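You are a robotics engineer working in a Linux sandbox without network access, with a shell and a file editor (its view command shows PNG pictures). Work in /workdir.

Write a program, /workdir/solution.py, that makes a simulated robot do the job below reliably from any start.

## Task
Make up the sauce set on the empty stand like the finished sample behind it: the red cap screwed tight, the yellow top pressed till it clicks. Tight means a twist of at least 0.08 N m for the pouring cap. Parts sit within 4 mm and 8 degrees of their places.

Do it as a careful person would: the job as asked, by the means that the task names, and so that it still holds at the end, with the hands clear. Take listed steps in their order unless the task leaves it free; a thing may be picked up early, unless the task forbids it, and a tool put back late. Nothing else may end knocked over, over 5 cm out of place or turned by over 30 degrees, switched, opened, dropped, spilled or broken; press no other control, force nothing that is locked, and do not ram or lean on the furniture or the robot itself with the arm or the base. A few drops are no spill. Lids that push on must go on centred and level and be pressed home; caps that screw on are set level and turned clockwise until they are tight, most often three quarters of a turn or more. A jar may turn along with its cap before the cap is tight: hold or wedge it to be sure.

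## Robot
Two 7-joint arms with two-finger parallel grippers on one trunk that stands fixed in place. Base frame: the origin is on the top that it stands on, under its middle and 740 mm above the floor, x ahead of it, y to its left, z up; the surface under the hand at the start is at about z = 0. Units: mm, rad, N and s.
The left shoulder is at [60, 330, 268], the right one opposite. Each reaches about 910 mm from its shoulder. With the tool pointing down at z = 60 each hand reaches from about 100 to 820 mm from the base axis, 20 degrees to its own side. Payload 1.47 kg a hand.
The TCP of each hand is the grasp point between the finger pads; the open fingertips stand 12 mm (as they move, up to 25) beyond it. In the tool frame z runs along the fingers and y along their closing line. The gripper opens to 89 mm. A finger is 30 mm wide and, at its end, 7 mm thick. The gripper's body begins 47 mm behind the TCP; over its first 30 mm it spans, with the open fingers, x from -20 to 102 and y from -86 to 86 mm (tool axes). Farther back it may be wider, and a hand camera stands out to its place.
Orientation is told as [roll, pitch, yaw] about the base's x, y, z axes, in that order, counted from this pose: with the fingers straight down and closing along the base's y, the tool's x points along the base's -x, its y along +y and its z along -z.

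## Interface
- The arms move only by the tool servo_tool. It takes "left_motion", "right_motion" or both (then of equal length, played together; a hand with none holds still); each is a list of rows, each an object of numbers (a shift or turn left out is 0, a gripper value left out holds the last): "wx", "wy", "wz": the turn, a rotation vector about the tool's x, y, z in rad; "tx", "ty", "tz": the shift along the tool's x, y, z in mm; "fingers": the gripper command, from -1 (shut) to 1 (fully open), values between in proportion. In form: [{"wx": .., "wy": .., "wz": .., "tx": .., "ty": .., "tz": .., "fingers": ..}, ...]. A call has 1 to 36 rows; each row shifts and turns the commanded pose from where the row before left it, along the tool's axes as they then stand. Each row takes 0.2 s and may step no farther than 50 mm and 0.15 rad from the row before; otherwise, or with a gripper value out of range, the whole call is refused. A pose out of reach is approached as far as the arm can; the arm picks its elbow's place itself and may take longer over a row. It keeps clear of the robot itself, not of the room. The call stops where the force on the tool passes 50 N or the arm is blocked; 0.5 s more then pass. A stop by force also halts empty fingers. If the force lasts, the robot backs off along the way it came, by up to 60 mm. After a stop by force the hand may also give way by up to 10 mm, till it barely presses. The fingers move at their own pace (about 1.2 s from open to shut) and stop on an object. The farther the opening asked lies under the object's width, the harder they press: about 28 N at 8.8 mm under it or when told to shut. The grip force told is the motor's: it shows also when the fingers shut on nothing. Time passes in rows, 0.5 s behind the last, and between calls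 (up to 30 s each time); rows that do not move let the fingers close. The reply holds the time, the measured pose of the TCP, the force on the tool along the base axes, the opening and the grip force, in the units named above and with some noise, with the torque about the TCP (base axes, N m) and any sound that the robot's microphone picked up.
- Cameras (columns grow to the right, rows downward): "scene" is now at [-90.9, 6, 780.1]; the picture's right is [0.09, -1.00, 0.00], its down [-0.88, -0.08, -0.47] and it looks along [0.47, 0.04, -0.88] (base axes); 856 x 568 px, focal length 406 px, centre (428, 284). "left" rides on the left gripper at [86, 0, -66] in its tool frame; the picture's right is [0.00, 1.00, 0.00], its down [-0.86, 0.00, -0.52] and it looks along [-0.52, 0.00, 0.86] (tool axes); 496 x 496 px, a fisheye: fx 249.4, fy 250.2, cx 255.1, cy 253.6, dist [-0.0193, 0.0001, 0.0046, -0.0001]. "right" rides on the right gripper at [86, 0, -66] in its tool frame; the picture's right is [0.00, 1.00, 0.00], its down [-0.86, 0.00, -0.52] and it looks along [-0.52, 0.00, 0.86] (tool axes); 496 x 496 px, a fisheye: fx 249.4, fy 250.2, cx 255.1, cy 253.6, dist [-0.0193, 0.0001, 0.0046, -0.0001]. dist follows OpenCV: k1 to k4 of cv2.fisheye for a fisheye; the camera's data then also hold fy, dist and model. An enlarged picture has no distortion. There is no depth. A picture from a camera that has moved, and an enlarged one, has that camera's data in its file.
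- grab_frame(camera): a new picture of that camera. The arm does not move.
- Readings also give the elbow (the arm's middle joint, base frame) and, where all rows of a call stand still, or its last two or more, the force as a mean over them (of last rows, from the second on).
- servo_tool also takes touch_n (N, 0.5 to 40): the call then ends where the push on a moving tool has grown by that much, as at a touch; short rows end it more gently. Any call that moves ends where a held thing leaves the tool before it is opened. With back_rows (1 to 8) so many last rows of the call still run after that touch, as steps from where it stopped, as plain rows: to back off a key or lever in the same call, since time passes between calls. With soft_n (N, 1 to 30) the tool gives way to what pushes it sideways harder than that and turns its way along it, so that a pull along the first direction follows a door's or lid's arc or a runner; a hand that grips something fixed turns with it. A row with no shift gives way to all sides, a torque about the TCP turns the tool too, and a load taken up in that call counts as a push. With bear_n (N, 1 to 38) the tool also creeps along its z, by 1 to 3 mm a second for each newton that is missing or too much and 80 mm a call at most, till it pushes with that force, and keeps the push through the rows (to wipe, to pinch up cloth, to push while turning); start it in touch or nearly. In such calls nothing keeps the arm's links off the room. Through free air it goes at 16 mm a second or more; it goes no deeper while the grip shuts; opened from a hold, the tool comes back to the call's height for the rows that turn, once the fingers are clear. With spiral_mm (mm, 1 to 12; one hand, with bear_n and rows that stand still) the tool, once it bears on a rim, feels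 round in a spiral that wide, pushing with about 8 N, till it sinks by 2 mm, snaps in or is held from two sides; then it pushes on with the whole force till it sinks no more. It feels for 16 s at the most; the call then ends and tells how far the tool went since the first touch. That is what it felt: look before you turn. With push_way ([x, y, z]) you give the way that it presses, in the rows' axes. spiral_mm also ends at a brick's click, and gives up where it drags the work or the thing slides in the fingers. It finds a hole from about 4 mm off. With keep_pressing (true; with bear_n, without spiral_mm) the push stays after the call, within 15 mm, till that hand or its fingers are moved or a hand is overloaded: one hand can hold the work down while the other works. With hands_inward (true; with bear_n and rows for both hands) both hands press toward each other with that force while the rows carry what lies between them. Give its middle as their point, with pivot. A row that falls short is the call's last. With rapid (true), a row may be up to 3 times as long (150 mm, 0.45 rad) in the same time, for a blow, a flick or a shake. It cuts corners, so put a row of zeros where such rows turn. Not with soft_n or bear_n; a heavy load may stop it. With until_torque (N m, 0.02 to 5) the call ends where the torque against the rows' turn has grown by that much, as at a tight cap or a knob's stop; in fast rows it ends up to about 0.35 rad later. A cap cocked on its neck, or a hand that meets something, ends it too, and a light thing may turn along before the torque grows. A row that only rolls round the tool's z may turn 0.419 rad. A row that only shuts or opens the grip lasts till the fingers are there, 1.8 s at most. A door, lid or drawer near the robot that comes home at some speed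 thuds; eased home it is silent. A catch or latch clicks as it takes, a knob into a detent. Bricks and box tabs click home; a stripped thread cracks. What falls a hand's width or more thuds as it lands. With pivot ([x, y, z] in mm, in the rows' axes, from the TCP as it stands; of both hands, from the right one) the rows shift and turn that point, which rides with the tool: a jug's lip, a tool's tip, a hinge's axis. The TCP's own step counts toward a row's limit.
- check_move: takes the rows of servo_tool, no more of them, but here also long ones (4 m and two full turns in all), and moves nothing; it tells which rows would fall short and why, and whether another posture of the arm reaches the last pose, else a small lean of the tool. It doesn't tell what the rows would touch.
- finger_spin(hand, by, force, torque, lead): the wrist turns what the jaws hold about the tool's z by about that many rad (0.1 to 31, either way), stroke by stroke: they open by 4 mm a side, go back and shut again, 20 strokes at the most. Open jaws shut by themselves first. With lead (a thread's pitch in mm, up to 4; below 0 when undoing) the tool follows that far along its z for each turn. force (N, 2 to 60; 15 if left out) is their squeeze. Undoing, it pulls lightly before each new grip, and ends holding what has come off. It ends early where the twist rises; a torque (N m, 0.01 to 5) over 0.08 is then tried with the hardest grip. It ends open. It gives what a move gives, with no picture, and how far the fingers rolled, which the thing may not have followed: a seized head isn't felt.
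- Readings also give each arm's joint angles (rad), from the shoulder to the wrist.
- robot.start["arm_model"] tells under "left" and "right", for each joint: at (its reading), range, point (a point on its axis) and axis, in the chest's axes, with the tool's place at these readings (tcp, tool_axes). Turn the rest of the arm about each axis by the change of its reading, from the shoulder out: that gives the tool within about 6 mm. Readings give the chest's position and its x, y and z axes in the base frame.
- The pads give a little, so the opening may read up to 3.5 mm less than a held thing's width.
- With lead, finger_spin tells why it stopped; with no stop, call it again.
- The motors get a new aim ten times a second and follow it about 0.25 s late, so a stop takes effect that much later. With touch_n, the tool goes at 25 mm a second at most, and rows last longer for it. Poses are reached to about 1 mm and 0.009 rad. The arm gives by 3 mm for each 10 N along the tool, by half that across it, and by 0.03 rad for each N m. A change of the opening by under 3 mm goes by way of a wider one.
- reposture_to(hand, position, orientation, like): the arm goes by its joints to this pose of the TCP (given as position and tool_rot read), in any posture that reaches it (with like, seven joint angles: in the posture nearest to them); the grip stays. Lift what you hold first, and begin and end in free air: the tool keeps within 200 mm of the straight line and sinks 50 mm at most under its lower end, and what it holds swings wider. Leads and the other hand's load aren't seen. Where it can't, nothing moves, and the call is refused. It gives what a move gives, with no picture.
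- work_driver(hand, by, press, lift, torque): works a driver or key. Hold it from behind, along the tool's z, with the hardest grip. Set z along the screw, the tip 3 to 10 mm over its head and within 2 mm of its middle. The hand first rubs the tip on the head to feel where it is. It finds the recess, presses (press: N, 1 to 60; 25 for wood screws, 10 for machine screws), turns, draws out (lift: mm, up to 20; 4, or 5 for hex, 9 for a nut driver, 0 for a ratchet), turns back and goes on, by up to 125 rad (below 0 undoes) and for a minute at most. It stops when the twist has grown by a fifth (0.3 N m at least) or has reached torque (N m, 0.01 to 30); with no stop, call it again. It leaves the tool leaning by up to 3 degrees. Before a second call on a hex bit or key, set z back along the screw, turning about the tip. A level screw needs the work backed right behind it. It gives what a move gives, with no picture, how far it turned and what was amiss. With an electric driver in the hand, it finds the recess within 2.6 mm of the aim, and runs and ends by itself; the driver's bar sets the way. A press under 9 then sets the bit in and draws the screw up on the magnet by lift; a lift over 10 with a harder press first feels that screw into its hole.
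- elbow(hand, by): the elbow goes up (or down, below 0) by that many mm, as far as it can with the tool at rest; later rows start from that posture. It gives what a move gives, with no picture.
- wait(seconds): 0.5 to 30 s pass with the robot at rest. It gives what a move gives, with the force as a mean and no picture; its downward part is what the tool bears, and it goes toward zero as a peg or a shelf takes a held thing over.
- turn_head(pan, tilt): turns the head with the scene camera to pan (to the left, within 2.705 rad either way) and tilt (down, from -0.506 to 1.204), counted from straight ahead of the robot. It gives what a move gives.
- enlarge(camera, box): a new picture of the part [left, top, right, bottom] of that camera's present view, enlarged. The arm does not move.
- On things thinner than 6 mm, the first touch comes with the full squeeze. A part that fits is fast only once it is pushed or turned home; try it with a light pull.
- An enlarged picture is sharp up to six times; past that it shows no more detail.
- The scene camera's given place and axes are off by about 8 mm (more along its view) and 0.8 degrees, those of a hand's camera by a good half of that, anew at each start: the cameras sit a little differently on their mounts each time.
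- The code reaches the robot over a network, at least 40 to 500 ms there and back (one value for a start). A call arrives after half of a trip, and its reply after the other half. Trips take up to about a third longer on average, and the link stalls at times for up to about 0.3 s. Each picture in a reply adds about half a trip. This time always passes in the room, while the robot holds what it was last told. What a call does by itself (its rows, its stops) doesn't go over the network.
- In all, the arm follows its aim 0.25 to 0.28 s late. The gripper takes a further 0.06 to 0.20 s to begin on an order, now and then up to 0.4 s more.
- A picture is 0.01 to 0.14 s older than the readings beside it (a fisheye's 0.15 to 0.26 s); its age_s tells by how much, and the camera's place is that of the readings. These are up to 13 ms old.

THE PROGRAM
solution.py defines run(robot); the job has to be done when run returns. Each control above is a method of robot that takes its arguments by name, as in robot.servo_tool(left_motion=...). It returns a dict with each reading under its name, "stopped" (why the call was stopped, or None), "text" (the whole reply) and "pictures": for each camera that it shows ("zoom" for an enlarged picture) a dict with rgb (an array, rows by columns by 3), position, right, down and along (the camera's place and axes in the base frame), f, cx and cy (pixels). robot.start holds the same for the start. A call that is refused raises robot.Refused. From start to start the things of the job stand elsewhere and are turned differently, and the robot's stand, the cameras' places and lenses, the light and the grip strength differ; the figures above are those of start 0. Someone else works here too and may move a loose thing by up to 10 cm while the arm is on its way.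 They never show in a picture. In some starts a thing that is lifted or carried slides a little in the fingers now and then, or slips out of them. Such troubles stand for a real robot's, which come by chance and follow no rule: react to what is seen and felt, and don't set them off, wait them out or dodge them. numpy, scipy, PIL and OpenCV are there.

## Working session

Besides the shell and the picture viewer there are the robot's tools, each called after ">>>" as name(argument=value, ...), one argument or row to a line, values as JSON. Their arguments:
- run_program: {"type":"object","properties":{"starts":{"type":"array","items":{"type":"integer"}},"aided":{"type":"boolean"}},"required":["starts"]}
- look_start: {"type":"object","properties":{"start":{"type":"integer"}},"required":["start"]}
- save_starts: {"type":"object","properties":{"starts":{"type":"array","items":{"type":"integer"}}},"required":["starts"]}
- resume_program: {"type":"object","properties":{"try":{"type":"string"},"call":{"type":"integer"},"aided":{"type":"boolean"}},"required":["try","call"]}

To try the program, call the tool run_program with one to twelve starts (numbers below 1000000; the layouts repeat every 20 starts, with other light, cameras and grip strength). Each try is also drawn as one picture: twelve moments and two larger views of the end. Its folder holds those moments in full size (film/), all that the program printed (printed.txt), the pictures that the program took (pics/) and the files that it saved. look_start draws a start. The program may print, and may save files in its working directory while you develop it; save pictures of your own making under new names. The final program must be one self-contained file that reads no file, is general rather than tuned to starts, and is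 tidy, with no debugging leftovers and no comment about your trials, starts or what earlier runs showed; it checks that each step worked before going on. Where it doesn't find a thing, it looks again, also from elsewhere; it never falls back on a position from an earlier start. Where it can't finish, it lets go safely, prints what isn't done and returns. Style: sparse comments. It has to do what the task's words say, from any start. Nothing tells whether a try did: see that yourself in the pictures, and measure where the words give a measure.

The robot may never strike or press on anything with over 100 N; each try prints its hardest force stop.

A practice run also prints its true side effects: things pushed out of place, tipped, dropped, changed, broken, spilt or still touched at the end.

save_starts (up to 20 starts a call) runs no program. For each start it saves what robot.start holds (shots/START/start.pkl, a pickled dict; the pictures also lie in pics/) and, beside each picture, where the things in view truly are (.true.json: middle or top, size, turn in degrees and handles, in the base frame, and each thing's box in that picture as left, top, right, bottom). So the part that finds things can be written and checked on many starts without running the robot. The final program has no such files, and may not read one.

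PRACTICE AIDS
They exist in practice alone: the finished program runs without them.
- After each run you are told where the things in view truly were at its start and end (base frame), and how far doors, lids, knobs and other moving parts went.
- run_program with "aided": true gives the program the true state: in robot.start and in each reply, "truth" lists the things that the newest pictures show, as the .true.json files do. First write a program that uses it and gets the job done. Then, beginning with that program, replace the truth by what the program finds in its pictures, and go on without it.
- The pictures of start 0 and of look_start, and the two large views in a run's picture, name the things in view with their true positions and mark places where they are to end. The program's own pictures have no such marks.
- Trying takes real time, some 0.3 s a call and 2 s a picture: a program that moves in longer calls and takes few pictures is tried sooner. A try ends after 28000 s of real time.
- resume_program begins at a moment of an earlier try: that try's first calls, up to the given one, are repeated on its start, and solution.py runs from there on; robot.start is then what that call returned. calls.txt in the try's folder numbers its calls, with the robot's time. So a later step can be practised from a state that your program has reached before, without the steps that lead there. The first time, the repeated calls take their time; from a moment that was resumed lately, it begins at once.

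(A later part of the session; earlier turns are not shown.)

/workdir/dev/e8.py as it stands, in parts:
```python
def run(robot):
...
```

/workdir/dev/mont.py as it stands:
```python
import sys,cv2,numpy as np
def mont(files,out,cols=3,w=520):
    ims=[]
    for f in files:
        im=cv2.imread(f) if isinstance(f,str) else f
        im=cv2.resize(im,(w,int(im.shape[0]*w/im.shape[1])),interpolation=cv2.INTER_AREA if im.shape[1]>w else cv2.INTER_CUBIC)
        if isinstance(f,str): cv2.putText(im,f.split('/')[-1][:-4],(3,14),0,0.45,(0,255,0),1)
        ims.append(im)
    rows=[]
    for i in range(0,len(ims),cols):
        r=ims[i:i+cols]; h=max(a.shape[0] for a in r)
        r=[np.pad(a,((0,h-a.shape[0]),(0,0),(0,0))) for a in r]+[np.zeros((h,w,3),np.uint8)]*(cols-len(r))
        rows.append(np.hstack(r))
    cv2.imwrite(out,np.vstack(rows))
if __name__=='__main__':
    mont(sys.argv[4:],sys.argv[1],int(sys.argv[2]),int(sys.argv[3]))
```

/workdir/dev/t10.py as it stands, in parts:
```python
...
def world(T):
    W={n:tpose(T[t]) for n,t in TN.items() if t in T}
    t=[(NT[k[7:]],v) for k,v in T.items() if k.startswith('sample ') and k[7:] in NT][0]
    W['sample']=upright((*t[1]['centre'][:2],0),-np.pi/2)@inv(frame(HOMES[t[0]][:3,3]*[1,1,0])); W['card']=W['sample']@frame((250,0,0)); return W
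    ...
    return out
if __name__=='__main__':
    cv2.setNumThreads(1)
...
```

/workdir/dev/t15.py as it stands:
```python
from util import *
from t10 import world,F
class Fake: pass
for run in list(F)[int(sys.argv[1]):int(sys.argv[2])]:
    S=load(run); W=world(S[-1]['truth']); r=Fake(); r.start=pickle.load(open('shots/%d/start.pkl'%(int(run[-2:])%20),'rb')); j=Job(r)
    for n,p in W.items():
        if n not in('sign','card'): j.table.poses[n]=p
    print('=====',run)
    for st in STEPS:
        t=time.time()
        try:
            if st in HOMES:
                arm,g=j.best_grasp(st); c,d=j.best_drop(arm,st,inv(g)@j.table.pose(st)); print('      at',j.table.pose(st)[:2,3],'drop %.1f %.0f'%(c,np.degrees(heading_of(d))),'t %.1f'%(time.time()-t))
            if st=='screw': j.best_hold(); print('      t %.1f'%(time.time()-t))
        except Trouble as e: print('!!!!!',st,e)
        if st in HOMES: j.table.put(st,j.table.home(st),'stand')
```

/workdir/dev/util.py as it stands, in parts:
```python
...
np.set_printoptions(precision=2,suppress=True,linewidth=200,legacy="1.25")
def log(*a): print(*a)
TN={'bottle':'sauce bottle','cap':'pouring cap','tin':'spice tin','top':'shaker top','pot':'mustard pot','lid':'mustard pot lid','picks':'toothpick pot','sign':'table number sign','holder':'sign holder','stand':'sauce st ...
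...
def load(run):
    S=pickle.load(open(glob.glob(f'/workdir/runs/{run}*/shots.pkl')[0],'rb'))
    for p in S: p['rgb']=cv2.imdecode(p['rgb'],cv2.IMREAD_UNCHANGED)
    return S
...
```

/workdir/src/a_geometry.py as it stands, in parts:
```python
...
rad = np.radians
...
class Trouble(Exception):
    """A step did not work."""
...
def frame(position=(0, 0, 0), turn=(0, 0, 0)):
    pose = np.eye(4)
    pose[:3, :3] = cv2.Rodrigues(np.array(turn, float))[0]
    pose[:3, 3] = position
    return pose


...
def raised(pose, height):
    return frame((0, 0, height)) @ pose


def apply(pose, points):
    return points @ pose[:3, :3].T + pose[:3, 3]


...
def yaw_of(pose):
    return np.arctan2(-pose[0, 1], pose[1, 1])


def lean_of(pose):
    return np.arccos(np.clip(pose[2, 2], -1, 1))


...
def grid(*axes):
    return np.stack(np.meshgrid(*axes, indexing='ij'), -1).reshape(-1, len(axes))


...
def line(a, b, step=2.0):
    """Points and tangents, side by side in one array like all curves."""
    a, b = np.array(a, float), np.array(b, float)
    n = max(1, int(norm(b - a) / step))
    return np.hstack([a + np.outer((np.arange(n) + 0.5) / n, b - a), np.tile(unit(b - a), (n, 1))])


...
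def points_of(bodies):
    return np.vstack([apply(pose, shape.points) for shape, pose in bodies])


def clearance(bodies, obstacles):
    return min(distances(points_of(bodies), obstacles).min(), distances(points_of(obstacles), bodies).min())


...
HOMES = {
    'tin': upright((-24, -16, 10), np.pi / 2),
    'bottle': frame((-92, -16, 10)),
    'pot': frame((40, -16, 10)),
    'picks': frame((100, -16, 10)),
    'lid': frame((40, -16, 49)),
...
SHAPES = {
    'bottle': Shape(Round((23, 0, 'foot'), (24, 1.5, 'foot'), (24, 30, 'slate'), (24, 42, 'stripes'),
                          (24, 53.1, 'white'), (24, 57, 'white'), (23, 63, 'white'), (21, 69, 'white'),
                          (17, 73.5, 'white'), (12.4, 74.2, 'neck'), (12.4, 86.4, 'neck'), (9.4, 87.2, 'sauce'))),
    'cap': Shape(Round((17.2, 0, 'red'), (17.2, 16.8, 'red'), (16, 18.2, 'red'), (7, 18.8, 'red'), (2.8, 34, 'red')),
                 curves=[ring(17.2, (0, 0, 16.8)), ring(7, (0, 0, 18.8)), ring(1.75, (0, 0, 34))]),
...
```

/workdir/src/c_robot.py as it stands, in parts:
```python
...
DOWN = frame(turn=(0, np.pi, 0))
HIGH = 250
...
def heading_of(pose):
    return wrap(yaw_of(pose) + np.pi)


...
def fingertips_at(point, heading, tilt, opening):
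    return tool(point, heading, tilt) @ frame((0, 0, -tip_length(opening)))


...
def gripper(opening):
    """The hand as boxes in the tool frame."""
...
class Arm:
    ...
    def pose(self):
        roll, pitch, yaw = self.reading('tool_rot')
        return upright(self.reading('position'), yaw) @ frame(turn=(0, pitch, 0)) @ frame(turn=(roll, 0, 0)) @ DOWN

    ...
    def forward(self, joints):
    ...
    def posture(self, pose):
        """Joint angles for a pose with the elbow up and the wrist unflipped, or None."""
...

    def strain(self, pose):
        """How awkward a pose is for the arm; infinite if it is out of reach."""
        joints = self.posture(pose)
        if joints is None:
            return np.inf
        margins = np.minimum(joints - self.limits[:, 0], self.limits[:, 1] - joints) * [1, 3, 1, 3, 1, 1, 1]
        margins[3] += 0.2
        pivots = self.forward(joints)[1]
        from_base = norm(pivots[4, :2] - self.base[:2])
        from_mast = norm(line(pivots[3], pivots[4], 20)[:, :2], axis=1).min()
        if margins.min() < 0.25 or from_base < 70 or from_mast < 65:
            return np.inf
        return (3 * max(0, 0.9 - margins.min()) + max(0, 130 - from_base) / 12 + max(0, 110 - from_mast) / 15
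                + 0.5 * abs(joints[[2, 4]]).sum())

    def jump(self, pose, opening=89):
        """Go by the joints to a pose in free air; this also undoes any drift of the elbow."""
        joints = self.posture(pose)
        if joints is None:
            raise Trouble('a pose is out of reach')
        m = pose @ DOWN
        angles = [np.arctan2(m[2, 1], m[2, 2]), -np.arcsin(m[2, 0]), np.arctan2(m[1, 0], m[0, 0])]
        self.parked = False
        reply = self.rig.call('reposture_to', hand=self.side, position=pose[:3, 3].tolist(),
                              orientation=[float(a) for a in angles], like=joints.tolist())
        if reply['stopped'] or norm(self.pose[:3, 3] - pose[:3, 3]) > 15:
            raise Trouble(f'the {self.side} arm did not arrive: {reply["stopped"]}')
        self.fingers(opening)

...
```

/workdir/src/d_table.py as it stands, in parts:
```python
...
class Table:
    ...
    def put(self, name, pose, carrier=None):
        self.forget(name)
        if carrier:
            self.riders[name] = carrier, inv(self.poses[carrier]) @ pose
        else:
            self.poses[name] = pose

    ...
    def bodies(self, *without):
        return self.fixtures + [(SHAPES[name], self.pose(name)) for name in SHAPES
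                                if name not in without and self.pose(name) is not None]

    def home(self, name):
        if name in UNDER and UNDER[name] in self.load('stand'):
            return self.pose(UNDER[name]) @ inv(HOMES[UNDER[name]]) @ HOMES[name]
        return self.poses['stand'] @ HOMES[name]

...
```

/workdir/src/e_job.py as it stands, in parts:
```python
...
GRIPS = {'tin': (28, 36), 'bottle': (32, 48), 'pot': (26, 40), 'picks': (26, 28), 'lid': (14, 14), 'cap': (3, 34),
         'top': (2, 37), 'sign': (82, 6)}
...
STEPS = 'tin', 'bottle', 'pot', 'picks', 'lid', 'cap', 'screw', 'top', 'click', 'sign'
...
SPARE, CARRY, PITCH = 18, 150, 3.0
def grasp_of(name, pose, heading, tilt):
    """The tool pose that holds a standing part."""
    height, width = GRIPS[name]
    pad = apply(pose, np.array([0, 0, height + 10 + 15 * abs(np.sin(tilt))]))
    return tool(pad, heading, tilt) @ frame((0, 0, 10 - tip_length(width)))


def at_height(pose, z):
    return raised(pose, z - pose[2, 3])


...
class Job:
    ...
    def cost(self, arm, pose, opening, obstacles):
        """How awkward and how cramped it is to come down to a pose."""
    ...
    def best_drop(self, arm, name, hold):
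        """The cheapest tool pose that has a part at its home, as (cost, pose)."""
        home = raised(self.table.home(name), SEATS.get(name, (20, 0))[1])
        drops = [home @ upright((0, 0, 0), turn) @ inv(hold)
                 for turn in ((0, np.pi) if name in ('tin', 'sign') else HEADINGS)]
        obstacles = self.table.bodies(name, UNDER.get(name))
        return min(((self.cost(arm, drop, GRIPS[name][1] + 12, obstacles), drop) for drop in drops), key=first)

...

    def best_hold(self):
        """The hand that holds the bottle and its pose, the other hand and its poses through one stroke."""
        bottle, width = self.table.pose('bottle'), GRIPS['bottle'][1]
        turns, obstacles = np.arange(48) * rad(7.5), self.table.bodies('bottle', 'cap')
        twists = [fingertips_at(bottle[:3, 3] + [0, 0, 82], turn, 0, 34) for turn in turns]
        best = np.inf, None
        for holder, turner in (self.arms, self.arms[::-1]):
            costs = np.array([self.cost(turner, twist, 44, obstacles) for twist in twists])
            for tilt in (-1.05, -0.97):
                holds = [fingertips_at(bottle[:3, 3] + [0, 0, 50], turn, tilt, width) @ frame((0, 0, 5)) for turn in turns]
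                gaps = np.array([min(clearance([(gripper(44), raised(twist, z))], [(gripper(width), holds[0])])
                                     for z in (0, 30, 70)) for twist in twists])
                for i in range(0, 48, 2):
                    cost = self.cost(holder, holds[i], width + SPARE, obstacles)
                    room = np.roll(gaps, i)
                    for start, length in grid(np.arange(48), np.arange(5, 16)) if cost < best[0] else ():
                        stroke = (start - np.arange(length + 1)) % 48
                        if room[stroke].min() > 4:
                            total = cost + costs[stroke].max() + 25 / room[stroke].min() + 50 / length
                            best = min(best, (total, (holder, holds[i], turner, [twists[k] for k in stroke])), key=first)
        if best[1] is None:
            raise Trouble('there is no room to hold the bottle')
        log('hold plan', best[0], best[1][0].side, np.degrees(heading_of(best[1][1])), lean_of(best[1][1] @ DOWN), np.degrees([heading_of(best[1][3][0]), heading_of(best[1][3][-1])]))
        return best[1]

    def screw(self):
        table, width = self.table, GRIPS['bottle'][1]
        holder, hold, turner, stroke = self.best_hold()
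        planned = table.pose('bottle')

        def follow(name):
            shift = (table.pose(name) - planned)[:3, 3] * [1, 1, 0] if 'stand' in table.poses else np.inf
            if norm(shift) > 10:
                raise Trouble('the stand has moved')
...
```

View /workdir/start0/pics/000_scene.png

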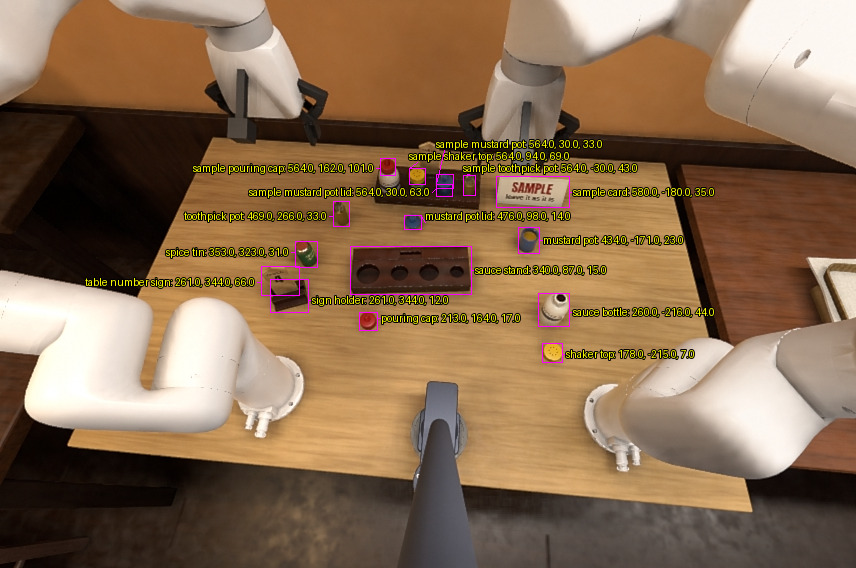

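```bash
cd /workdir && cat > dev/t16.py <<'E'
from util import *
from t10 import world,F
class Fake: pass
def setup(run,upto='screw'):
    S=load(run); W=world(S[-1]['truth']); r=Fake(); r.start=pickle.load(open('shots/%d/start.pkl'%(int(run[-2:])%20),'rb')); j=Job(r)
    for n,p in W.items():
        if n not in('sign','card'): j.table.poses[n]=p
    for st in STEPS:
        if st==upto: break
        if st in HOMES: j.table.put(st,j.table.home(st),'stand')
    return j
if __name__=='__main__':
  j=setup(list(F)[int(sys.argv[1])])
  bottle=j.table.pose('bottle'); print(bottle[:3,3], np.degrees(yaw_of(j.table.pose('stand'))))
  turns=np.arange(48)*rad(7.5); obstacles=j.table.bodies('bottle','cap')
  twists=[fingertips_at(bottle[:3,3]+[0,0,82],t,0,34) for t in turns]
  for a in j.arms: print(a.side,'twist',np.array([j.cost(a,t,44,obstacles) for t in twists]).round(0))
  for tilt in (-1.05,-0.97,-1.2,1.2,1.5):
    holds=[fingertips_at(bottle[:3,3]+[0,0,50],t,tilt,48)@frame((0,0,5)) for t in turns]
    print('tilt',tilt,'low',points_of([(gripper(66),holds[0])])[:,2].min(),'tcp z',holds[0][2,3])
    print(' gaps',np.array([min(clearance([(gripper(44),raised(t,z))],[(gripper(48),holds[0])]) for z in (0,30,70)) for t in twists]).round(0))
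    print(' clear',np.array([clearance([(gripper(66),h)],obstacles) for h in holds[::2]]).round(0))
    for a in j.arms: print(' ',a.side,np.array([a.strain(h) for h in holds[::2]]).round(0)); print('  high',np.array([a.strain(at_height(h,HIGH)) for h in holds[::2]]).round(0))
E
export OMP_NUM_THREADS=1 OPENBLAS_NUM_THREADS=1; python3 dev/t16.py 3; cat dev/e8.py | head -80; ls runs/013_start5 runs/014_start0
```

```text
[258.21  33.04  10.  ] -87.0
left twist [ 1.  1.  1.  1.  1.  1.  1.  1.  1.  1.  2.  2.  3.  3. inf inf inf inf inf inf  4.  3.  3.  2.  1.  1.  1.  1.  1.  1.  1.  1.  1.  1.  1.  1.  1.  1.  1.  1.  1.  1.  1.  1.  1.  1.  1.  1.]
right twist [ 1.  1.  1.  1.  1.  1.  1.  1.  1.  1.  1.  1.  1.  1.  1.  1.  1.  1.  1.  1.  1.  1.  1.  1.  1.  1.  2.  3.  3.  4. inf inf inf inf inf  4.  3.  2.  2.  1.  1.  1.  1.  1.  1.  1.  1.  1.]
tilt -1.05 low 17.339358989829705 tcp z 68.91399836993592
 gaps [ 1.  0.  1.  0.  3.  3.  3.  2.  1. -7. -9. -9. -9. -9. -9. -7.  1.  3.  3.  3.  3.  2.  3.  4.  5.  4.  3.  2.  3.  3.  3.  3.  1. -7. -9. -9. -9. -9. -9. -7.  1.  2.  3.  3.  3.  0.  1.  0.]
 clear [  5.   7.  10.  13.  12.  12.  12.  11.  -8. -11.  13.   8. -12. -13.  -5.  -5.  -2. -12. -13. -13. -13.  -4.  -5.   2.]
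  left [ 0.  0.  0.  1.  1.  1.  1.  3. inf  4.  2.  1.  2.  4.  3.  1.  0.  0.  0.  0.  0.  0.  0.  0.]
  high [ 0.  0.  0.  1.  1.  1.  1. inf inf inf  3.  1.  1. inf inf  2.  1.  0.  0.  0.  0.  0.  0.  0.]
  right [ 0.  0.  0.  0.  0.  0.  0.  0.  0.  2.  3. inf inf  2.  1.  2. inf  3.  2.  1.  1.  1.  1.  0.]
  high [ 0.  0.  0.  1.  1.  1.  0.  0.  1.  3. inf inf inf  1.  1.  1. inf  2.  1.  1.  1.  1.  0.  0.]
tilt -0.97 low 27.45688150941632 tcp z 70.1273559236217
 gaps [ 0. -1. -1. -1.  1. -2. -5. -6. -6. -8. -9. -9. -9. -9. -9. -8. -4. -4. -2.  1.  1.  1.  1.  2.  4.  2.  1.  1.  1.  1. -2. -4. -4. -8. -9. -9. -9. -9. -9. -8. -6. -6. -5. -2.  1. -1. -1. -1.]
 clear [  5.   7.  10.  12.  13.  14.  13.  13.   2.  -1.  12.   8.  -5.  -6.  -2.  -2.   0.  -3. -12.  -7.  -3.  -2.  -2.   2.]
  left [ 0.  0.  0.  1.  1.  1.  1.  3. inf  4.  2.  1.  1.  3.  2.  1.  0.  0.  0.  0.  0.  0.  0.  0.]
  high [ 0.  0.  0.  0.  1.  1.  1.  4. inf inf  2.  1.  1.  3.  3.  2.  0.  0.  0.  0.  0.  0.  0.  0.]
  right [ 0.  0.  0.  0.  0.  0.  0.  0.  0.  1.  2.  3.  3.  1.  1.  2. inf  3.  1.  1.  1.  1.  1.  0.]
  high [ 0.  0.  0.  0.  0.  0.  0.  0.  1.  2.  3. inf  3.  1.  1.  1. inf  1.  1.  1.  1.  1.  0.  0.]
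tilt -1.2 low -3.8704207239229618 tcp z 66.49164867293803
 gaps [8. 8. 6. 6. 6. 6. 7. 7. 6. 3. 2. 2. 2. 2. 2. 3. 6. 7. 7. 6. 6. 6. 6. 8. 8. 8. 6. 6. 6. 6. 7. 7. 6. 3. 2. 2. 2. 2. 2. 3. 6. 7. 7. 6. 6. 6. 6. 8.]
 clear [ -2.  -3.  12.  12.  12.  12. -17. -16. -12. -11.  13.   3. -14. -14.  -5.  -8.  -7. -14. -15. -15. -15.  -5. -11.   2.]
  left [ 0.  0.  0.  1.  1.  1.  1.  3. inf  4.  2.  1.  4. inf inf  2.  0.  0.  0.  0.  0.  0.  0.  0.]
  high [ 0.  0.  0.  1.  1.  1.  2. inf inf inf  3.  1.  1. inf inf  3.  1.  0.  0.  1.  1.  1.  0.  0.]
  right [ 0.  0.  0.  0.  0.  0.  0.  0.  1.  3. inf inf inf  4.  1.  2. inf  2.  2.  1.  1.  1.  1.  0.]
  high [ 0.  0.  1.  1.  2.  1.  1.  0.  2.  3. inf inf inf  1.  1.  2. inf  2.  1.  1.  1.  1.  1.  0.]
tilt 1.2 low 42.354041130940026 tcp z 66.49164867293803
 gaps [ -1.  -2.  -2.  -2.  -2.  -2.  -7. -10. -12. -10. -13. -11. -11. -13. -13. -14. -12. -13. -12.  -9.  -4.   0.   2.   2.   3.   2.   2.   0.  -4.  -9. -12. -13. -12. -14. -13. -13. -11. -11. -13.
 -10. -12. -10.  -7.  -2.  -2.  -2.  -2.  -2.]
 clear [-14. -14.  -5.  -8.  -7. -10. -13. -11.  -8.  -5. -11.   2.  -2.  -3.  12.  12.  12.  12. -17. -16. -12. -11.  13.   3.]
  left [inf inf inf  4. inf inf inf inf inf inf inf inf inf inf inf inf inf inf inf  3. inf  4. inf inf]
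  high [ 1. inf inf  4.  2.  2.  2. inf inf inf inf  2.  2.  2.  1.  1.  1.  1.  2. inf inf inf  3.  1.]
  right [inf inf inf  2. inf  2. inf inf inf  3.  2.  2.  2.  2. inf inf inf inf inf  2.  3.  4. inf inf]
  high [inf  1.  1.  2.  2.  2.  2.  1.  1.  1.  1.  1.  1.  2.  2. inf inf inf  2.  2.  3.  4. inf inf]
tilt 1.5 low 10.069020719682847 tcp z 61.267258822697706
 gaps [16. 16. 16. 16. 16. 16. 14. 13. 12.  6.  3.  2.  3.  2.  3.  6. 10. 10. 11. 12. 15.  7.  3.  2.  3.  2.  3.  7. 15. 12. 11. 10. 10.  6.  3.  2.  3.  2.  3.  6. 12. 13. 14. 16. 16. 16. 16. 16.]
 clear [-42. -43.  -9. -15. -14. -26. -32. -28. -14. -15. -15. -28. -37. -31.   9.   9.   9.  11. -33. -31. -16. -16.  14.  -3.]
  left [inf inf inf inf inf inf inf inf inf inf inf inf inf inf inf inf inf inf inf inf inf inf inf inf]
  high [ 4. inf inf inf  3.  2.  2. inf inf inf  2.  2.  2.  2.  2.  2.  2.  2.  2. inf inf inf  3.  2.]
  right [inf inf inf inf inf inf inf inf inf inf inf  2.  2.  2.  2. inf inf inf inf  2.  4. inf inf inf]
  high [inf  4.  3.  3. inf  3.  3.  2.  2.  2.  2.  2.  1.  1.  2. inf inf inf  2.  2.  4. inf inf inf]
def run(robot):
    b=B(robot); h='left'; g='right'
    def tr(): return [(b.T[n]['centre'][2],b.T[n]['yaw']) for n in ('pouring cap','sauce bottle') if n in b.T]
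    def cur(h): return b.az(h,b.p(h),b.R(h))
    def ex(r): return {k:v for k,v in r.items() if not k.startswith(('left_','right_','chest','head','truth','pictures','text','time','stopped')) and 'joints allow' not in k}
    def st(tag): r=b.r; print(tag,round(np.degrees(cur(g)),1),'Tz',r['right_torque'][2],r['left_torque'][2],'F',r['right_contact_force'],r['left_contact_force'],tr(),(r['stopped'] or '')[:60],ex(r))
    top=b.p(g); az=D(-125); st('begin'); a0=cur(g)
    for k in range(8):
        b.grip(g,22); b.servo(g,[{}]*5); st('shut')
        b.servo(g,[dict(wz=0.04,tz=0.02)]*15,until_torque=0.12); st('turn')
        if b.r['stopped']: break
        b.grip(g,46); b.servo(g,[dict(wz=-0.3)]*2)
    b.servo(g,[{}]*5); st('still'); b.servo(g,[{}]*5); st('still'); b.zoom(h,[316,178,90],40,'tight')
    for i in range(16):
        b.servo(g,[dict(wz=0.03)]+[{}]*5); st('step')
        if abs(b.r['right_torque'][2])>0.7: break
    print(b.r['text'])
    b.zoom(h,[316,178,90],40,'tight'); b.grip(g,46); b.move(g,top+[0,0,140],cur(g)); st('free'); b.move(g,[330,-150,260],D(150)); b.move(g,[330,-300,260],D(30))
    d=np.array([np.cos(az),np.sin(az),0]); b.grip(h,70); b.move(h,b.p(h)-50*d+[0,0,10],az,D(88)); b.move(h,b.p(h)+[0,0,170],az,D(88)); b.move(h,b.p(h),az); b.show(h,'up'); print(b.r['left_joint angles'])
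    b.upd(robot.reposture_to(hand=h,position=[380,330,260],orientation=[0,0,-np.pi/2],like=[0,-0.54,0,2.44,0,1.23,1.57]))
    b.full(h); b.keep('scene',b.upd(robot.grab_frame(camera='scene'))['pictures']['scene'],'s',None); print(b.T['spice tin'])
    z=pick(b,h,'spice tin',D(30),28,36); put(b,h,'spice tin',loc(-24,-16)+[0,.5],D(-83.7),z+10,20,36)
    b.move(h,[330,400,260],D(0)); h='right'
    b.T['shaker top']=dict(centre=[178,-215,7])
    z=pick(b,h,'shaker top',D(30),2,37); put(b,h,'shaker top',np.array(b.T['spice tin']['centre'][:2]),D(-3.7),z+62,10,37,False)
    b.save('e8.pkl')
    for i in range(22):
        b.servo(h,[dict(tz=0.7)]+[{}]*3); b.show(h,'press'); 
        if b.r[h+'_contact_force'][2]>38 or b.r['stopped']: break
    print(b.r['text'])
    b.servo(h,[dict(tz=-3)]*3); b.grip(h,50); b.move(h,b.p(h)+[0,0,60],cur(h)); b.zoom(h,b.T['shaker top']['centre'],45,'pressed'); print(b.T['shaker top'])
    b.move(h,b.p(h)+[0,0,80],cur(h)); b.move(h,[330,-350,260],D(0)); h='left'
    b.T['table number sign']=dict(centre=[261,344,66])
    z=pick(b,h,'table number sign',D(-68),90,6); put(b,h,'table number sign',loc(0,34)+[0,.5],D(-83.7),z+2,20,6)
    b.save('e8.pkl')
runs/013_start5:
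calls.txt
e7.pkl
film
film.png
pics
printed.txt
solution.py

runs/014_start0:
calls.txt
e8.pkl
film
film.png
pics
printed.txt
solution.py
```

```bash
cd /workdir && cat > dev/t17.py <<'E'
from t16 import *
j=setup(list(F)[3])
bottle=j.table.pose('bottle')
turns=np.arange(48)*rad(7.5); obstacles=[(SHAPES[n],j.table.pose(n)) for n in ('stand','tin','pot','lid','picks')]
twists=[fingertips_at(bottle[:3,3]+[0,0,82],t,0,34) for t in turns]
for tilt in (-0.85,-0.95,-1.0,-1.05,-1.1):
  for h,d in ((46,3),(42,3),(38,3),(42,0)):
    holds=[fingertips_at(bottle[:3,3]+[0,0,h],t,tilt,48)@frame((0,0,d)) for t in turns]
    print('tilt',tilt,h,d,'low %.0f'%points_of([(gripper(66),holds[0])])[:,2].min(),end=' ')
    print(' gaps',np.array([min(clearance([(gripper(44),raised(t,z))],[(gripper(48),holds[0])]) for z in (0,30,70)) for t in twists[:25]]).round(0).astype(int),end=' ')
    print(' clear',np.array([clearance([(gripper(66),h)],obstacles) for h in holds[::2]]).round(0).astype(int))
E
export OMP_NUM_THREADS=1 OPENBLAS_NUM_THREADS=1; python3 dev/t17.py; ls runs/014_start0/film
```

```text
tilt -0.85 46 3 low 39  gaps [ -8  -9  -8  -7  -6  -6 -12 -13 -13 -13 -13 -13 -13 -13 -13 -13 -13 -10  -8  -5  -1   1  -1   1   3]  clear [ 5  7  9 11 11 12 12 11 11 11 11  8  5  4  0 -1  2  4 -8 -8  4  0  0  2]
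tilt -0.85 42 3 low 35  gaps [ -5  -6  -5  -4  -2  -5  -9 -13 -13 -12 -12 -12 -12 -12 -12 -11 -11 -10  -6  -2   1   2   2   4   5]  clear [ 5  7  8  9  8  9  9  8  8  8  9  6  5  4 -4 -4  0  1 -9 -8  1 -3 -4  2]
tilt -0.85 38 3 low 31  gaps [ -2  -3  -2  -1   1  -5  -8 -10 -11 -10 -12 -13 -12 -13 -12  -8  -8  -8  -3  -1   2   3   5   6   8]  clear [  5   6   5   6   6   6   6   5   5   5   6   6   5   4  -5  -7  -3  -3 -12  -8  -3  -5  -8   1]
tilt -0.85 42 0 low 37  gaps [ -5  -6  -5  -4  -4  -5  -9 -13 -13 -12 -11 -12 -11 -12 -11 -11 -11 -10  -6  -3   1   2   2   3   5]  clear [ 5  7 10  9  9  9  9 10 11 10 10  8  5  4 -2 -3  0  3 -9 -8  2 -2 -2  2]
tilt -0.95 46 3 low 27  gaps [  1   0   0   0   1  -1  -4  -5  -5  -8 -10 -10 -10 -10 -10  -8  -3  -2  -1   3   3   2   3   3   5]  clear [  5   7  10  11  11  10  10  11  11  10  11  10   5   4  -4  -4  -1  -3 -11  -7  -3  -3  -4   2]
tilt -0.95 42 3 low 23  gaps [  4   4   3   4   4   0  -1  -2  -3  -8 -11 -13 -13 -13 -11  -8  -3   1   2   4   5   5   5   7   7]  clear [  5   7   8   8   8   8   8   9   8   7   8   7   5   4  -5  -8  -4  -7 -11  -7  -7  -4  -8   2]
tilt -0.95 38 3 low 19  gaps [  7   7   7   7   6   4   2   2  -3  -6 -11 -13 -12 -13 -11  -6  -3   3   5   7   6   7   9   9  11]  clear [  5   6   6   4   6   5   6   6   5   5   4   5   5   4  -6  -9  -7 -10 -11 -11 -11  -6 -11   0]
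tilt -0.95 42 0 low 25  gaps [  2   1   1   1   4   0  -1  -2  -2  -7 -11 -13 -13 -13 -11  -7  -2   1   2   4   5   4   5   6   8]  clear [  5   7   9  10   8  10  10   9   9   9   9  10   5   4  -2  -6  -4  -5 -12  -8  -5  -6  -6   2]
tilt -1.0 46 3 low 21  gaps [  2   1   1   1   3   2   1   1   0  -7 -11 -11 -11 -11 -11  -7   0   3   4   4   3   4   4   4   7]  clear [  5   7  10  11  10  11  10  10  10  10  11  10   5   4  -3  -6  -3  -9 -11  -9  -9  -5  -6   2]
tilt -1.0 42 3 low 17  gaps [  4   4   4   4   6   6   5   4   0  -6 -11 -12 -12 -12 -11  -6   0   6   6   7   6   6   6   8   8]  clear [  5   7   7   8   8   7   7   8   8   7   8   8   5   4  -5  -9  -6 -11 -13 -13 -13  -5 -10   1]
tilt -1.0 38 3 low 13  gaps [ 7  6  6  6  9  9  8  6  0 -4 -9 -9 -9 -9 -9 -4  0  6  8  9  9  8 10 10 12]  clear [  5   5   5   5   6   4   5   6   5   5   5   4   5   4  -6 -10  -7 -11 -14 -14 -14  -7 -12   1]
tilt -1.0 42 0 low 19  gaps [  3   2   1   2   6   4   5   4   1  -5 -10 -11 -10 -11 -10  -5   1   6   7   7   6   5   7   7   9]  clear [  5   7   9   8   9   9  10   9   9   9   8   9   5   4  -4  -8  -6 -10 -11 -11 -11  -7  -8   2]
tilt -1.05 46 3 low 14  gaps [ 3  2  2  3  5  6  6  6  2 -4 -9 -9 -9 -9 -9 -4  2  6  6  6  5  4  6  6  8]  clear [  5   7  10  10  10  11  11  10  10  10  10  10   5   4  -4  -8  -5 -12 -15 -15 -15  -5  -8   2]
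tilt -1.05 42 3 low 10  gaps [ 6  5  6  5  7  8  9  9  2 -3 -6 -7 -6 -7 -6 -3  2  9  9  8  7  7  8 10 10]  clear [  5   7   7   8   7   8   7   7   7   7   8   8   5   4  -5 -10  -7 -11 -15 -15 -14  -6 -11   1]
tilt -1.05 38 3 low 6  gaps [10  8  8  9 10 10 10  7  3 -2 -3 -3 -3 -3 -3 -2  3  7 10 10 10 10 11 12 14]  clear [  4   4   4   5   5   4   4   5   5   4   5   4   5   4  -6 -12  -8 -12 -12 -12 -12  -9 -12   1]
tilt -1.05 42 0 low 12  gaps [ 5  4  6  6  7  8  8  8  3 -2 -6 -7 -6 -7 -6 -2  3  8  8  8  7  6  8  8 11]  clear [  5   7   9   8   9   8   9   9   9   8   8   8   6   4  -3 -10  -7 -11 -14 -14 -13  -7  -8   2]
tilt -1.1 46 3 low 7  gaps [ 9  7  7  5  6  7  7  7  3 -2 -4 -5 -5 -5 -4 -2  3  7  7  7  6  5  7  7  9]  clear [  5   7  11  10  11  10  11  11  10  10  10  10   5   4  -5  -9  -7 -12 -14 -14 -14  -6 -10   2]
tilt -1.1 42 3 low 3  gaps [11 11 10  9  9  9 10 10  4  0 -1 -1 -1 -1 -1  0  4 10 10  9  9  9 10 11 11]  clear [  5   7   7   7   7   8   8   7   7   8   7   8   5   4  -6 -11  -7 -12 -13 -13 -13  -8 -11   1]
tilt -1.1 38 3 low -1  gaps [13 13 12 12 11 12 12 11  7  4  3  2  3  2  3  4  7 11 12 12 11 12 13 14 15]  clear [  4   4   4   5   4   4   4   4   4   4   5   5   5   4  -7 -13 -11 -14 -16 -15 -15  -9 -13   1]
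tilt -1.1 42 0 low 4  gaps [11  9  9  8  9  9  9  9  5  0 -1 -1 -1 -1 -1  0  5  9  9  9  9  8  9  9 12]  clear [  5   7   8   8   9   8   8   9   9   8   8   8   6   4  -4 -12  -8 -11 -12 -12 -12  -8  -9   2]
00_270s.png
01_285s.png
02_302s.png
03_337s.png
04_356s.png
05_379s.png
06_380s.png
07_401s.png
08_422s.png
09_470s.png
10_495s.png
11_513s.png
```

View /workdir/runs/013_start5/film.png

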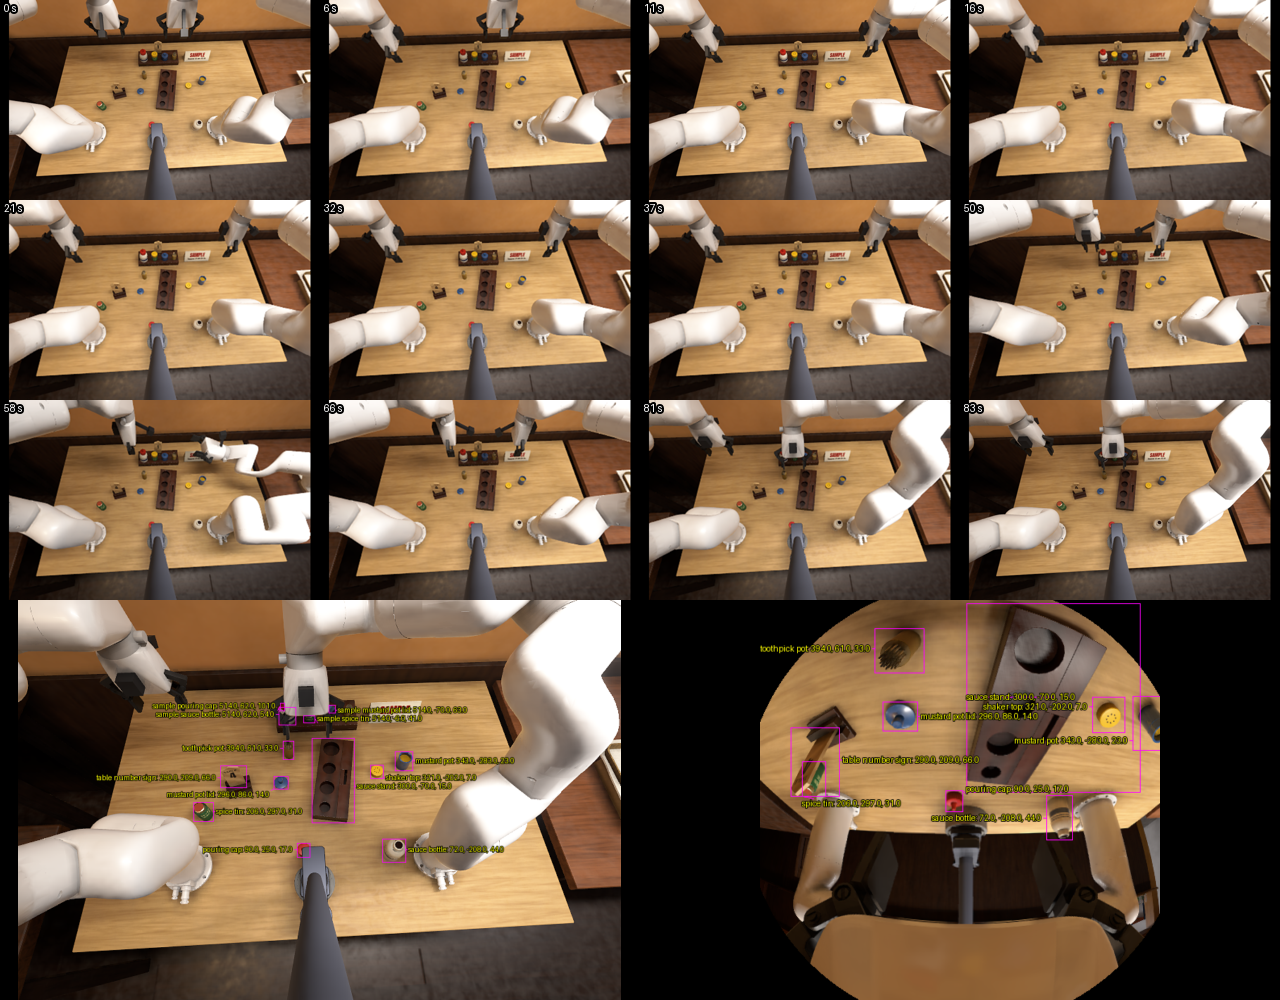

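```bash
cd /workdir && python3 - <<'E'
import pickle,numpy as np
np.set_printoptions(precision=2,suppress=True,linewidth=200)
s=pickle.load(open('shots/0/start.pkl','rb'))
m=s['arm_model']['left']
print(np.array(m['point'])+s['chest position']); print(np.array(m['axis'])); print(np.array(m['range'])); print(m['at'], np.array(m['tcp'])+s['chest position'])
E
grep -n "tilt in (-1.05" src/e_job.py; ls runs
```

```text
[[ 60.1 330.  267.9]
 [ 60.1 330.  267.9]
 [ 23.6 555.1 451.9]
 [ 62.2 536.5 482.3]
 [319.8 329.2 600.2]
 [319.8 329.2 600.2]
 [372.7 274.6 503.2]]
[[ 0.    0.   -1.  ]
 [ 0.99  0.16  0.  ]
 [ 0.12 -0.77 -0.63]
 [ 0.67  0.53 -0.52]
 [-0.69  0.71 -0.15]
 [ 0.72  0.7  -0.  ]
 [ 0.    0.    1.  ]]
[[-3.05  3.05]
 [-2.02  2.06]
 [-3.05  3.05]
 [-0.05  3.16]
 [-3.05  3.05]
 [-1.66  3.11]
 [-3.05  3.05]]
[1.41005, -0.89204, -0.73199, 2.13436, -0.55432, 1.72543, -2.34031] [372.7 274.5 353.4]
328:            for tilt in (-1.05, -0.97):
002_start1
003_start0
004_start0
005_start0
006_start0
007_start0
008_start0
009_start0
010_start0
011_start0
012_start5
013_start5
014_start0
015_start4
016_start0
017_start21
017_start22
017_start23
017_start24
017_start25
017_start26
017_start27
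017_start28
017_start29
017_start30
018_start31
018_start32
018_start33
018_start34
018_start35
018_start36
018_start37
018_start38
018_start39
018_start40
```

```bash
cd /workdir && python3 - <<'E'
import re
p='src/c_robot.py'; s=open(p).read()
old=s[s.index("    def strain(self, pose):"):s.index("    def jump(self")]
new='''    def spine(self, joints):
        """Points along the middle of the arm's links."""
        pivots = self.forward(joints)[1]
        return np.vstack([line(pivots[a], pivots[b], 20)[:, :3] for a, b in ((1, 3), (3, 4), (4, 6))])

    def strain(self, pose):
        """How awkward a pose is for the arm; infinite if it is out of reach."""
        joints = self.posture(pose)
        if joints is None:
            return np.inf
        margins = np.minimum(joints - self.limits[:, 0], self.limits[:, 1] - joints) * [1, 3, 1, 3, 1, 1, 1]
        margins[3] += 0.2
        from_base = norm(apply(pose, np.array([0, 0, -245]))[:2] - self.base[:2])
        from_mast = norm(self.spine(joints)[:, :2], axis=1).min()
        if margins.min() < 0.25 or from_base < 70 or from_mast < 90:
            return np.inf
        return (3 * max(0, 0.9 - margins.min()) + max(0, 130 - from_base) / 12 + max(0, 150 - from_mast) / 12
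                + 0.5 * abs(joints[[2, 4]]).sum() + max(0, -self.outward * pose[1, 3]) / 60)

'''
s=s.replace(old,new); open(p,'w').write(s)
p='src/e_job.py'; s=open(p).read()
old=s[s.index("    def best_hold(self):"):s.index("    def screw(self):")]
new='''    def best_hold(self):
        """The hand that holds the bottle and its pose, the other hand and its poses through one stroke."""
        foot, width = self.table.pose('bottle')[:3, 3], GRIPS['bottle'][1]
        turns, obstacles = np.arange(48) * rad(7.5), self.table.bodies('bottle', 'cap')
        twists = [fingertips_at(foot + [0, 0, 82], turn, 0, 34) for turn in turns]
        holds = [fingertips_at(foot + [0, 0, 41], turn, -1.03, width) @ frame((0, 0, 3)) for turn in turns]
        gaps = np.array([min(clearance([(gripper(44), raised(twist, z))], [(gripper(width), holds[0])])
                             for z in (0, 30, 70)) for twist in twists])
        best = np.inf, None
        for holder, turner in (self.arms, self.arms[::-1]):
            costs = np.array([self.cost(turner, twist, 44, obstacles) for twist in twists])
            if costs.min() == np.inf:
                continue
            links = turner.spine(turner.posture(twists[costs.argmin()]))
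            for i in range(0, 48, 2):
                cost, room = self.cost(holder, holds[i], width + SPARE, obstacles), np.roll(gaps, i)
                if cost >= best[0]:
                    continue
                between = norm(holder.spine(holder.posture(holds[i]))[:, None] - links, axis=2).min()
                for start, length in grid(np.arange(48), np.arange(5, 16)) if between > 135 else ():
                    stroke = (start - np.arange(length + 1)) % 48
                    if room[stroke].min() > 4:
                        total = cost + costs[stroke].max() + 25 / room[stroke].min() + 50 / length + 600 / between
                        best = min(best, (total, (holder, holds[i], turner, [twists[k] for k in stroke])), key=first)
        if best[1] is None:
            raise Trouble('there is no room to hold the bottle')
        log('hold plan', best[0], best[1][0].side, np.degrees(heading_of(best[1][1])), lean_of(best[1][1] @ DOWN), np.degrees([heading_of(best[1][3][0]), heading_of(best[1][3][-1])]))
        return best[1]

'''
s=s.replace(old,new); open(p,'w').write(s)
E
export OMP_NUM_THREADS=1 OPENBLAS_NUM_THREADS=1
sed -i 's/^def log(\*a): print(\*a)/def log(*a): print(*[round(float(x),2) if isinstance(x,(float,np.floating)) else (tuple(round(float(y),2) if isinstance(y,(float,np.floating)) else y for y in x) if isinstance(x,tuple) else x) for x in a])/' dev/util.py
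(timeout 550 python3 dev/t15.py 0 10 > /tmp/p0.txt 2>&1 &  timeout 550 python3 dev/t15.py 10 20 > /tmp/p1.txt 2>&1; wait); cat /tmp/p0.txt /tmp/p1.txt | awk '/^grasp|^hold/{printf "%s", $0; next} {print}' | awk '/=====|!!!!|hold|Error/ || $3>6.5'
```

```text
===== 017_start21
grasp picks 7.15 ('left', 30.0, 0.0)      at [457. 149.] drop 5.8 -42 t 2.2
hold plan 21.56 left 60.0 1.03 [112.5   7.5]      t 0.6
===== 017_start22
grasp bottle 7.8 ('right', -30.0, 0.25)      at [ 202. -413.] drop 4.3 -62 t 2.3
hold plan 19.98 left 165.0 1.03 [ 37.5 -67.5]      t 0.6
===== 017_start23
grasp bottle 7.97 ('right', 45.0, 0.5)      at [ 168. -244.] drop 3.9 66 t 1.9
hold plan 19.06 left 165.0 1.03 [ 37.5 -67.5]      t 0.6
===== 017_start24
grasp pot 7.42 ('right', 45.0, 0.25)      at [ 217. -257.] drop 3.8 47 t 1.9
grasp picks 8.88 ('right', 75.0, 0.0)      at [396. 130.] drop 4.5 129 t 2.3
hold plan 19.3 left 45.0 1.03 [97.5 -7.5]      t 0.6
grasp sign 6.76 ('left', 62.0, 0.25)      at [228. 290.] drop 3.0 -87 t 0.1
===== 017_start25
grasp tin 9.49 ('left', 15.0, 0.25)      at [206. 297.] drop 4.9 -138 t 1.2
grasp bottle 7.55 ('right', 75.0, 0.5)      at [  72. -208.] drop 3.1 137 t 1.2
grasp cap 7.58 ('right', 15.0, 0.5)      at [90. 25.] drop 1.1 -17 t 1.4
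hold plan 21.09 right -90.0 1.03 [ -37.5 -142.5]      t 0.6
===== 017_start26
grasp tin 7.12 ('left', 0.0, 0.5)      at [187. 342.] drop 3.0 -47 t 1.3
grasp pot 7.62 ('right', 60.0, 0.5)      at [ 113. -212.] drop 3.5 52 t 1.8
hold plan 20.1 left 165.0 1.03 [ 37.5 -67.5]      t 0.6
===== 017_start27
grasp bottle 8.67 ('right', -45.0, 0.0)      at [  74. -111.] drop 4.4 57 t 1.5
grasp picks 7.66 ('left', 90.0, 0.0)      at [473. 187.] drop 6.9 -86 t 2.3
hold plan 20.72 left 75.0 1.03 [127.5  22.5]      t 0.6
===== 017_start28
grasp pot 8.56 ('left', -30.0, 0.25)      at [153. 146.] drop 3.9 -64 t 1.7
hold plan 21.74 left 60.0 1.03 [112.5   7.5]      t 0.6
grasp sign inf None!!!!! sign there is no room to grip the table sign
===== 017_start29
grasp picks 7.67 ('right', -30.0, 0.5)      at [ 185. -400.] drop 3.9 71 t 2.1
hold plan 19.58 left 165.0 1.03 [ 37.5 -67.5]      t 0.6
===== 017_start30
grasp pot 7.9 ('right', 75.0, 0.5)      at [ 107. -211.] drop 3.7 45 t 1.5
hold plan 21.72 left 45.0 1.03 [97.5 -7.5]      t 0.6
===== 018_start31
grasp bottle 7.48 ('right', -45.0, 0.0)      at [106. -75.] drop 3.7 -47 t 1.8
grasp pot 7.06 ('right', 75.0, 0.25)      at [ 112. -160.] drop 3.9 56 t 1.7
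hold plan 19.49 left 165.0 1.03 [ 37.5 -67.5]      t 0.6
===== 018_start32
grasp bottle 7.81 ('right', 45.0, 0.25)      at [ 175. -237.] drop 3.8 -40 t 1.6
grasp picks 8.41 ('left', 90.0, 0.0)      at [430. 170.] drop 7.7 64 t 2.3
grasp lid 7.81 ('left', -60.0, 0.5)      at [176. 248.] drop 3.4 -73 t 1.7
hold plan 19.45 left 165.0 1.03 [ 37.5 -67.5]      t 0.6
===== 018_start33
hold plan 19.73 left 165.0 1.03 [ 37.5 -67.5]      t 0.6
===== 018_start34
grasp tin 7.21 ('left', -30.0, 0.5)      at [137. 204.] drop 3.0 -63 t 0.9
grasp bottle 7.28 ('left', 45.0, 0.0)      at [ 265. -176.] drop 2.1 51 t 1.9
hold plan 22.38 left 30.0 1.03 [ 82.5 -22.5]      t 0.6
===== 018_start35
grasp picks 7.48 ('right', 15.0, 0.0)      at [475.  47.] drop 4.5 142 t 2.3
hold plan 18.38 left 150.0 1.03 [ 22.5 -75. ]      t 0.6
===== 018_start36
grasp picks 11.82 ('right', -15.0, 0.5)      at [ 91. -14.] drop 3.8 52 t 1.5
hold plan 22.07 left 45.0 1.03 [97.5 -7.5]      t 0.6
===== 018_start37
grasp tin 7.02 ('left', -45.0, 0.5)      at [148. 214.] drop 2.9 -46 t 1.0
grasp bottle 7.98 ('right', -45.0, 0.0)      at [ 133. -128.] drop 5.4 136 t 2.2
hold plan 21.74 left 45.0 1.03 [97.5 -7.5]      t 0.6
===== 018_start38
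grasp bottle 7.36 ('right', 75.0, 0.25)      at [ 125. -157.] drop 4.4 -49 t 1.6
grasp picks 9.96 ('right', -30.0, 0.5)      at [ 88. -39.] drop 3.8 51 t 1.6
hold plan 20.34 left 30.0 1.03 [ 82.5 -22.5]      t 0.6
===== 018_start39
grasp picks 6.99 ('right', 90.0, 0.0)      at [421.  56.] drop 4.8 -1 t 2.3
hold plan 19.17 left 30.0 1.03 [ 82.5 -22.5]      t 0.6
===== 018_start40
grasp bottle 8.28 ('left', -165.0, 0.0)      at [ 260. -216.] drop 2.1 -103 t 2.2
hold plan 22.97 left 30.0 1.03 [ 82.5 -22.5]      t 0.6
grasp top 7.88 ('right', 45.0, 0.25)      at [ 178. -215.] drop 4.2 -73 t 1.9
```

```bash
cd /workdir && cat > dev/t18.py <<'E'
from t16 import *
j=setup(list(F)[7],'sign')
pose=j.table.pose('sign'); print(pose[:3,3],np.degrees(yaw_of(pose)))
ob=j.table.bodies('sign')
for tilt in (0,-.25,.25,-.5,.5,-.75,.75):
  for a in j.arms:
    for h in yaw_of(pose)+np.array([0,np.pi]):
      g=grasp_of('sign',pose,h,tilt); q=a.posture(g)
      print(tilt,a.side,round(np.degrees(h)),'strain %.1f %.1f'%(a.strain(g),a.strain(at_height(g,HIGH))),'clear %.0f %.0f'%(clearance([(gripper(24),g)],ob),clearance([(gripper(24),raised(g,50))],j.table.fixtures)),'drop %.1f'%j.best_drop(a,'sign',inv(g)@pose)[0],q, 'fb %.0f'%norm(apply(g, np.array([0, 0, -245]))[:2] - a.base[:2]))
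E
export OMP_NUM_THREADS=1 OPENBLAS_NUM_THREADS=1; python3 dev/t18.py
```

```text
[157. 405.   8.] -52.99999999999999
0 left -53 strain inf 0.6 clear -2 -2 drop 1.9 [-0.66 -1.68  0.    3.26  0.    1.56 -1.58] fb 123
0 left 127 strain inf 0.6 clear -2 -2 drop 1.9 [-0.66 -1.68  0.    3.26  0.    1.56  1.56] fb 123
0 right -53 strain inf inf clear -2 -2 drop 3.0 None fb 741
0 right 127 strain inf inf clear -2 -2 drop 3.0 None fb 741
-0.25 left -53 strain inf 0.1 clear -2 -2 drop 1.5 [-0.21 -1.5   0.05  3.22 -0.18  1.52 -1.11] fb 138
-0.25 left 127 strain inf 2.8 clear -2 -2 drop 1.5 [-1.1  -1.48 -0.05  3.22  0.18  1.51  1.09] fb 139
-0.25 right -53 strain 9.4 inf clear -2 -2 drop 3.1 [1.38 0.98 0.01 0.93 0.2  1.07 2.23] fb 697
-0.25 right 127 strain inf inf clear -2 -2 drop 3.1 None fb 788
0.25 left -53 strain inf 2.8 clear -2 -2 drop 2.1 [-1.1  -1.48 -0.05  3.22  0.18  1.51 -2.05] fb 139
0.25 left 127 strain inf 0.1 clear -2 -2 drop 2.1 [-0.21 -1.49  0.05  3.22 -0.18  1.52  2.03] fb 138
0.25 right -53 strain inf inf clear -2 -2 drop 2.7 None fb 788
0.25 right 127 strain 9.2 inf clear -2 -2 drop 2.7 [ 1.38  0.98  0.01  0.93  0.2   1.06 -0.91] fb 697
-0.5 left -53 strain 2.1 0.2 clear -1 -1 drop 1.4 [ 0.07 -1.11  0.07  3.14 -0.3   1.46 -0.74] fb 174
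-0.5 left 127 strain 5.4 4.3 clear -0 -0 drop 1.4 [-1.38 -1.09 -0.07  3.13  0.3   1.46  0.73] fb 176
-0.5 right -53 strain 8.1 7.9 clear -1 -1 drop 2.9 [1.32 0.83 0.04 1.26 0.5  0.78 1.95] fb 658
-0.5 right 127 strain inf inf clear -0 -0 drop 2.9 None fb 835
0.5 left -53 strain 5.4 4.7 clear -0 -0 drop 2.5 [-1.38 -1.09 -0.07  3.13  0.3   1.46 -2.41] fb 176
0.5 left 127 strain 2.1 0.6 clear -1 -1 drop 2.5 [ 0.07 -1.1   0.07  3.14 -0.3   1.46  2.4 ] fb 174
0.5 right -53 strain inf inf clear -0 -0 drop 2.9 None fb 835
0.5 right 127 strain 8.1 7.9 clear -1 -1 drop 2.9 [ 1.32  0.83  0.04  1.26  0.5   0.78 -1.19] fb 658
-0.75 left -53 strain 1.1 0.2 clear 2 2 drop 1.5 [ 0.24 -0.7   0.08  3.02 -0.37  1.46 -0.48] fb 214
-0.75 left 127 strain 1.0 0.2 clear 4 4 drop 1.5 [-1.53 -0.68 -0.08  3.02  0.37  1.45  0.47] fb 217
-0.75 right -53 strain 7.2 7.2 clear 2 2 drop 3.1 [1.26 0.78 0.09 1.42 0.92 0.66 1.56] fb 628
-0.75 right 127 strain inf inf clear 4 4 drop 3.1 None fb 876
0.75 left -53 strain 1.8 1.3 clear 4 4 drop 2.6 [-1.54 -0.68 -0.08  3.02  0.37  1.45 -2.67] fb 217
0.75 left 127 strain 1.8 1.3 clear 2 2 drop 2.6 [ 0.24 -0.7   0.08  3.02 -0.37  1.46  2.66] fb 214
0.75 right -53 strain inf inf clear 4 4 drop 3.4 None fb 876
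0.75 right 127 strain 7.2 7.2 clear 2 2 drop 3.4 [ 1.26  0.78  0.09  1.42  0.92  0.66 -1.59] fb 628
```

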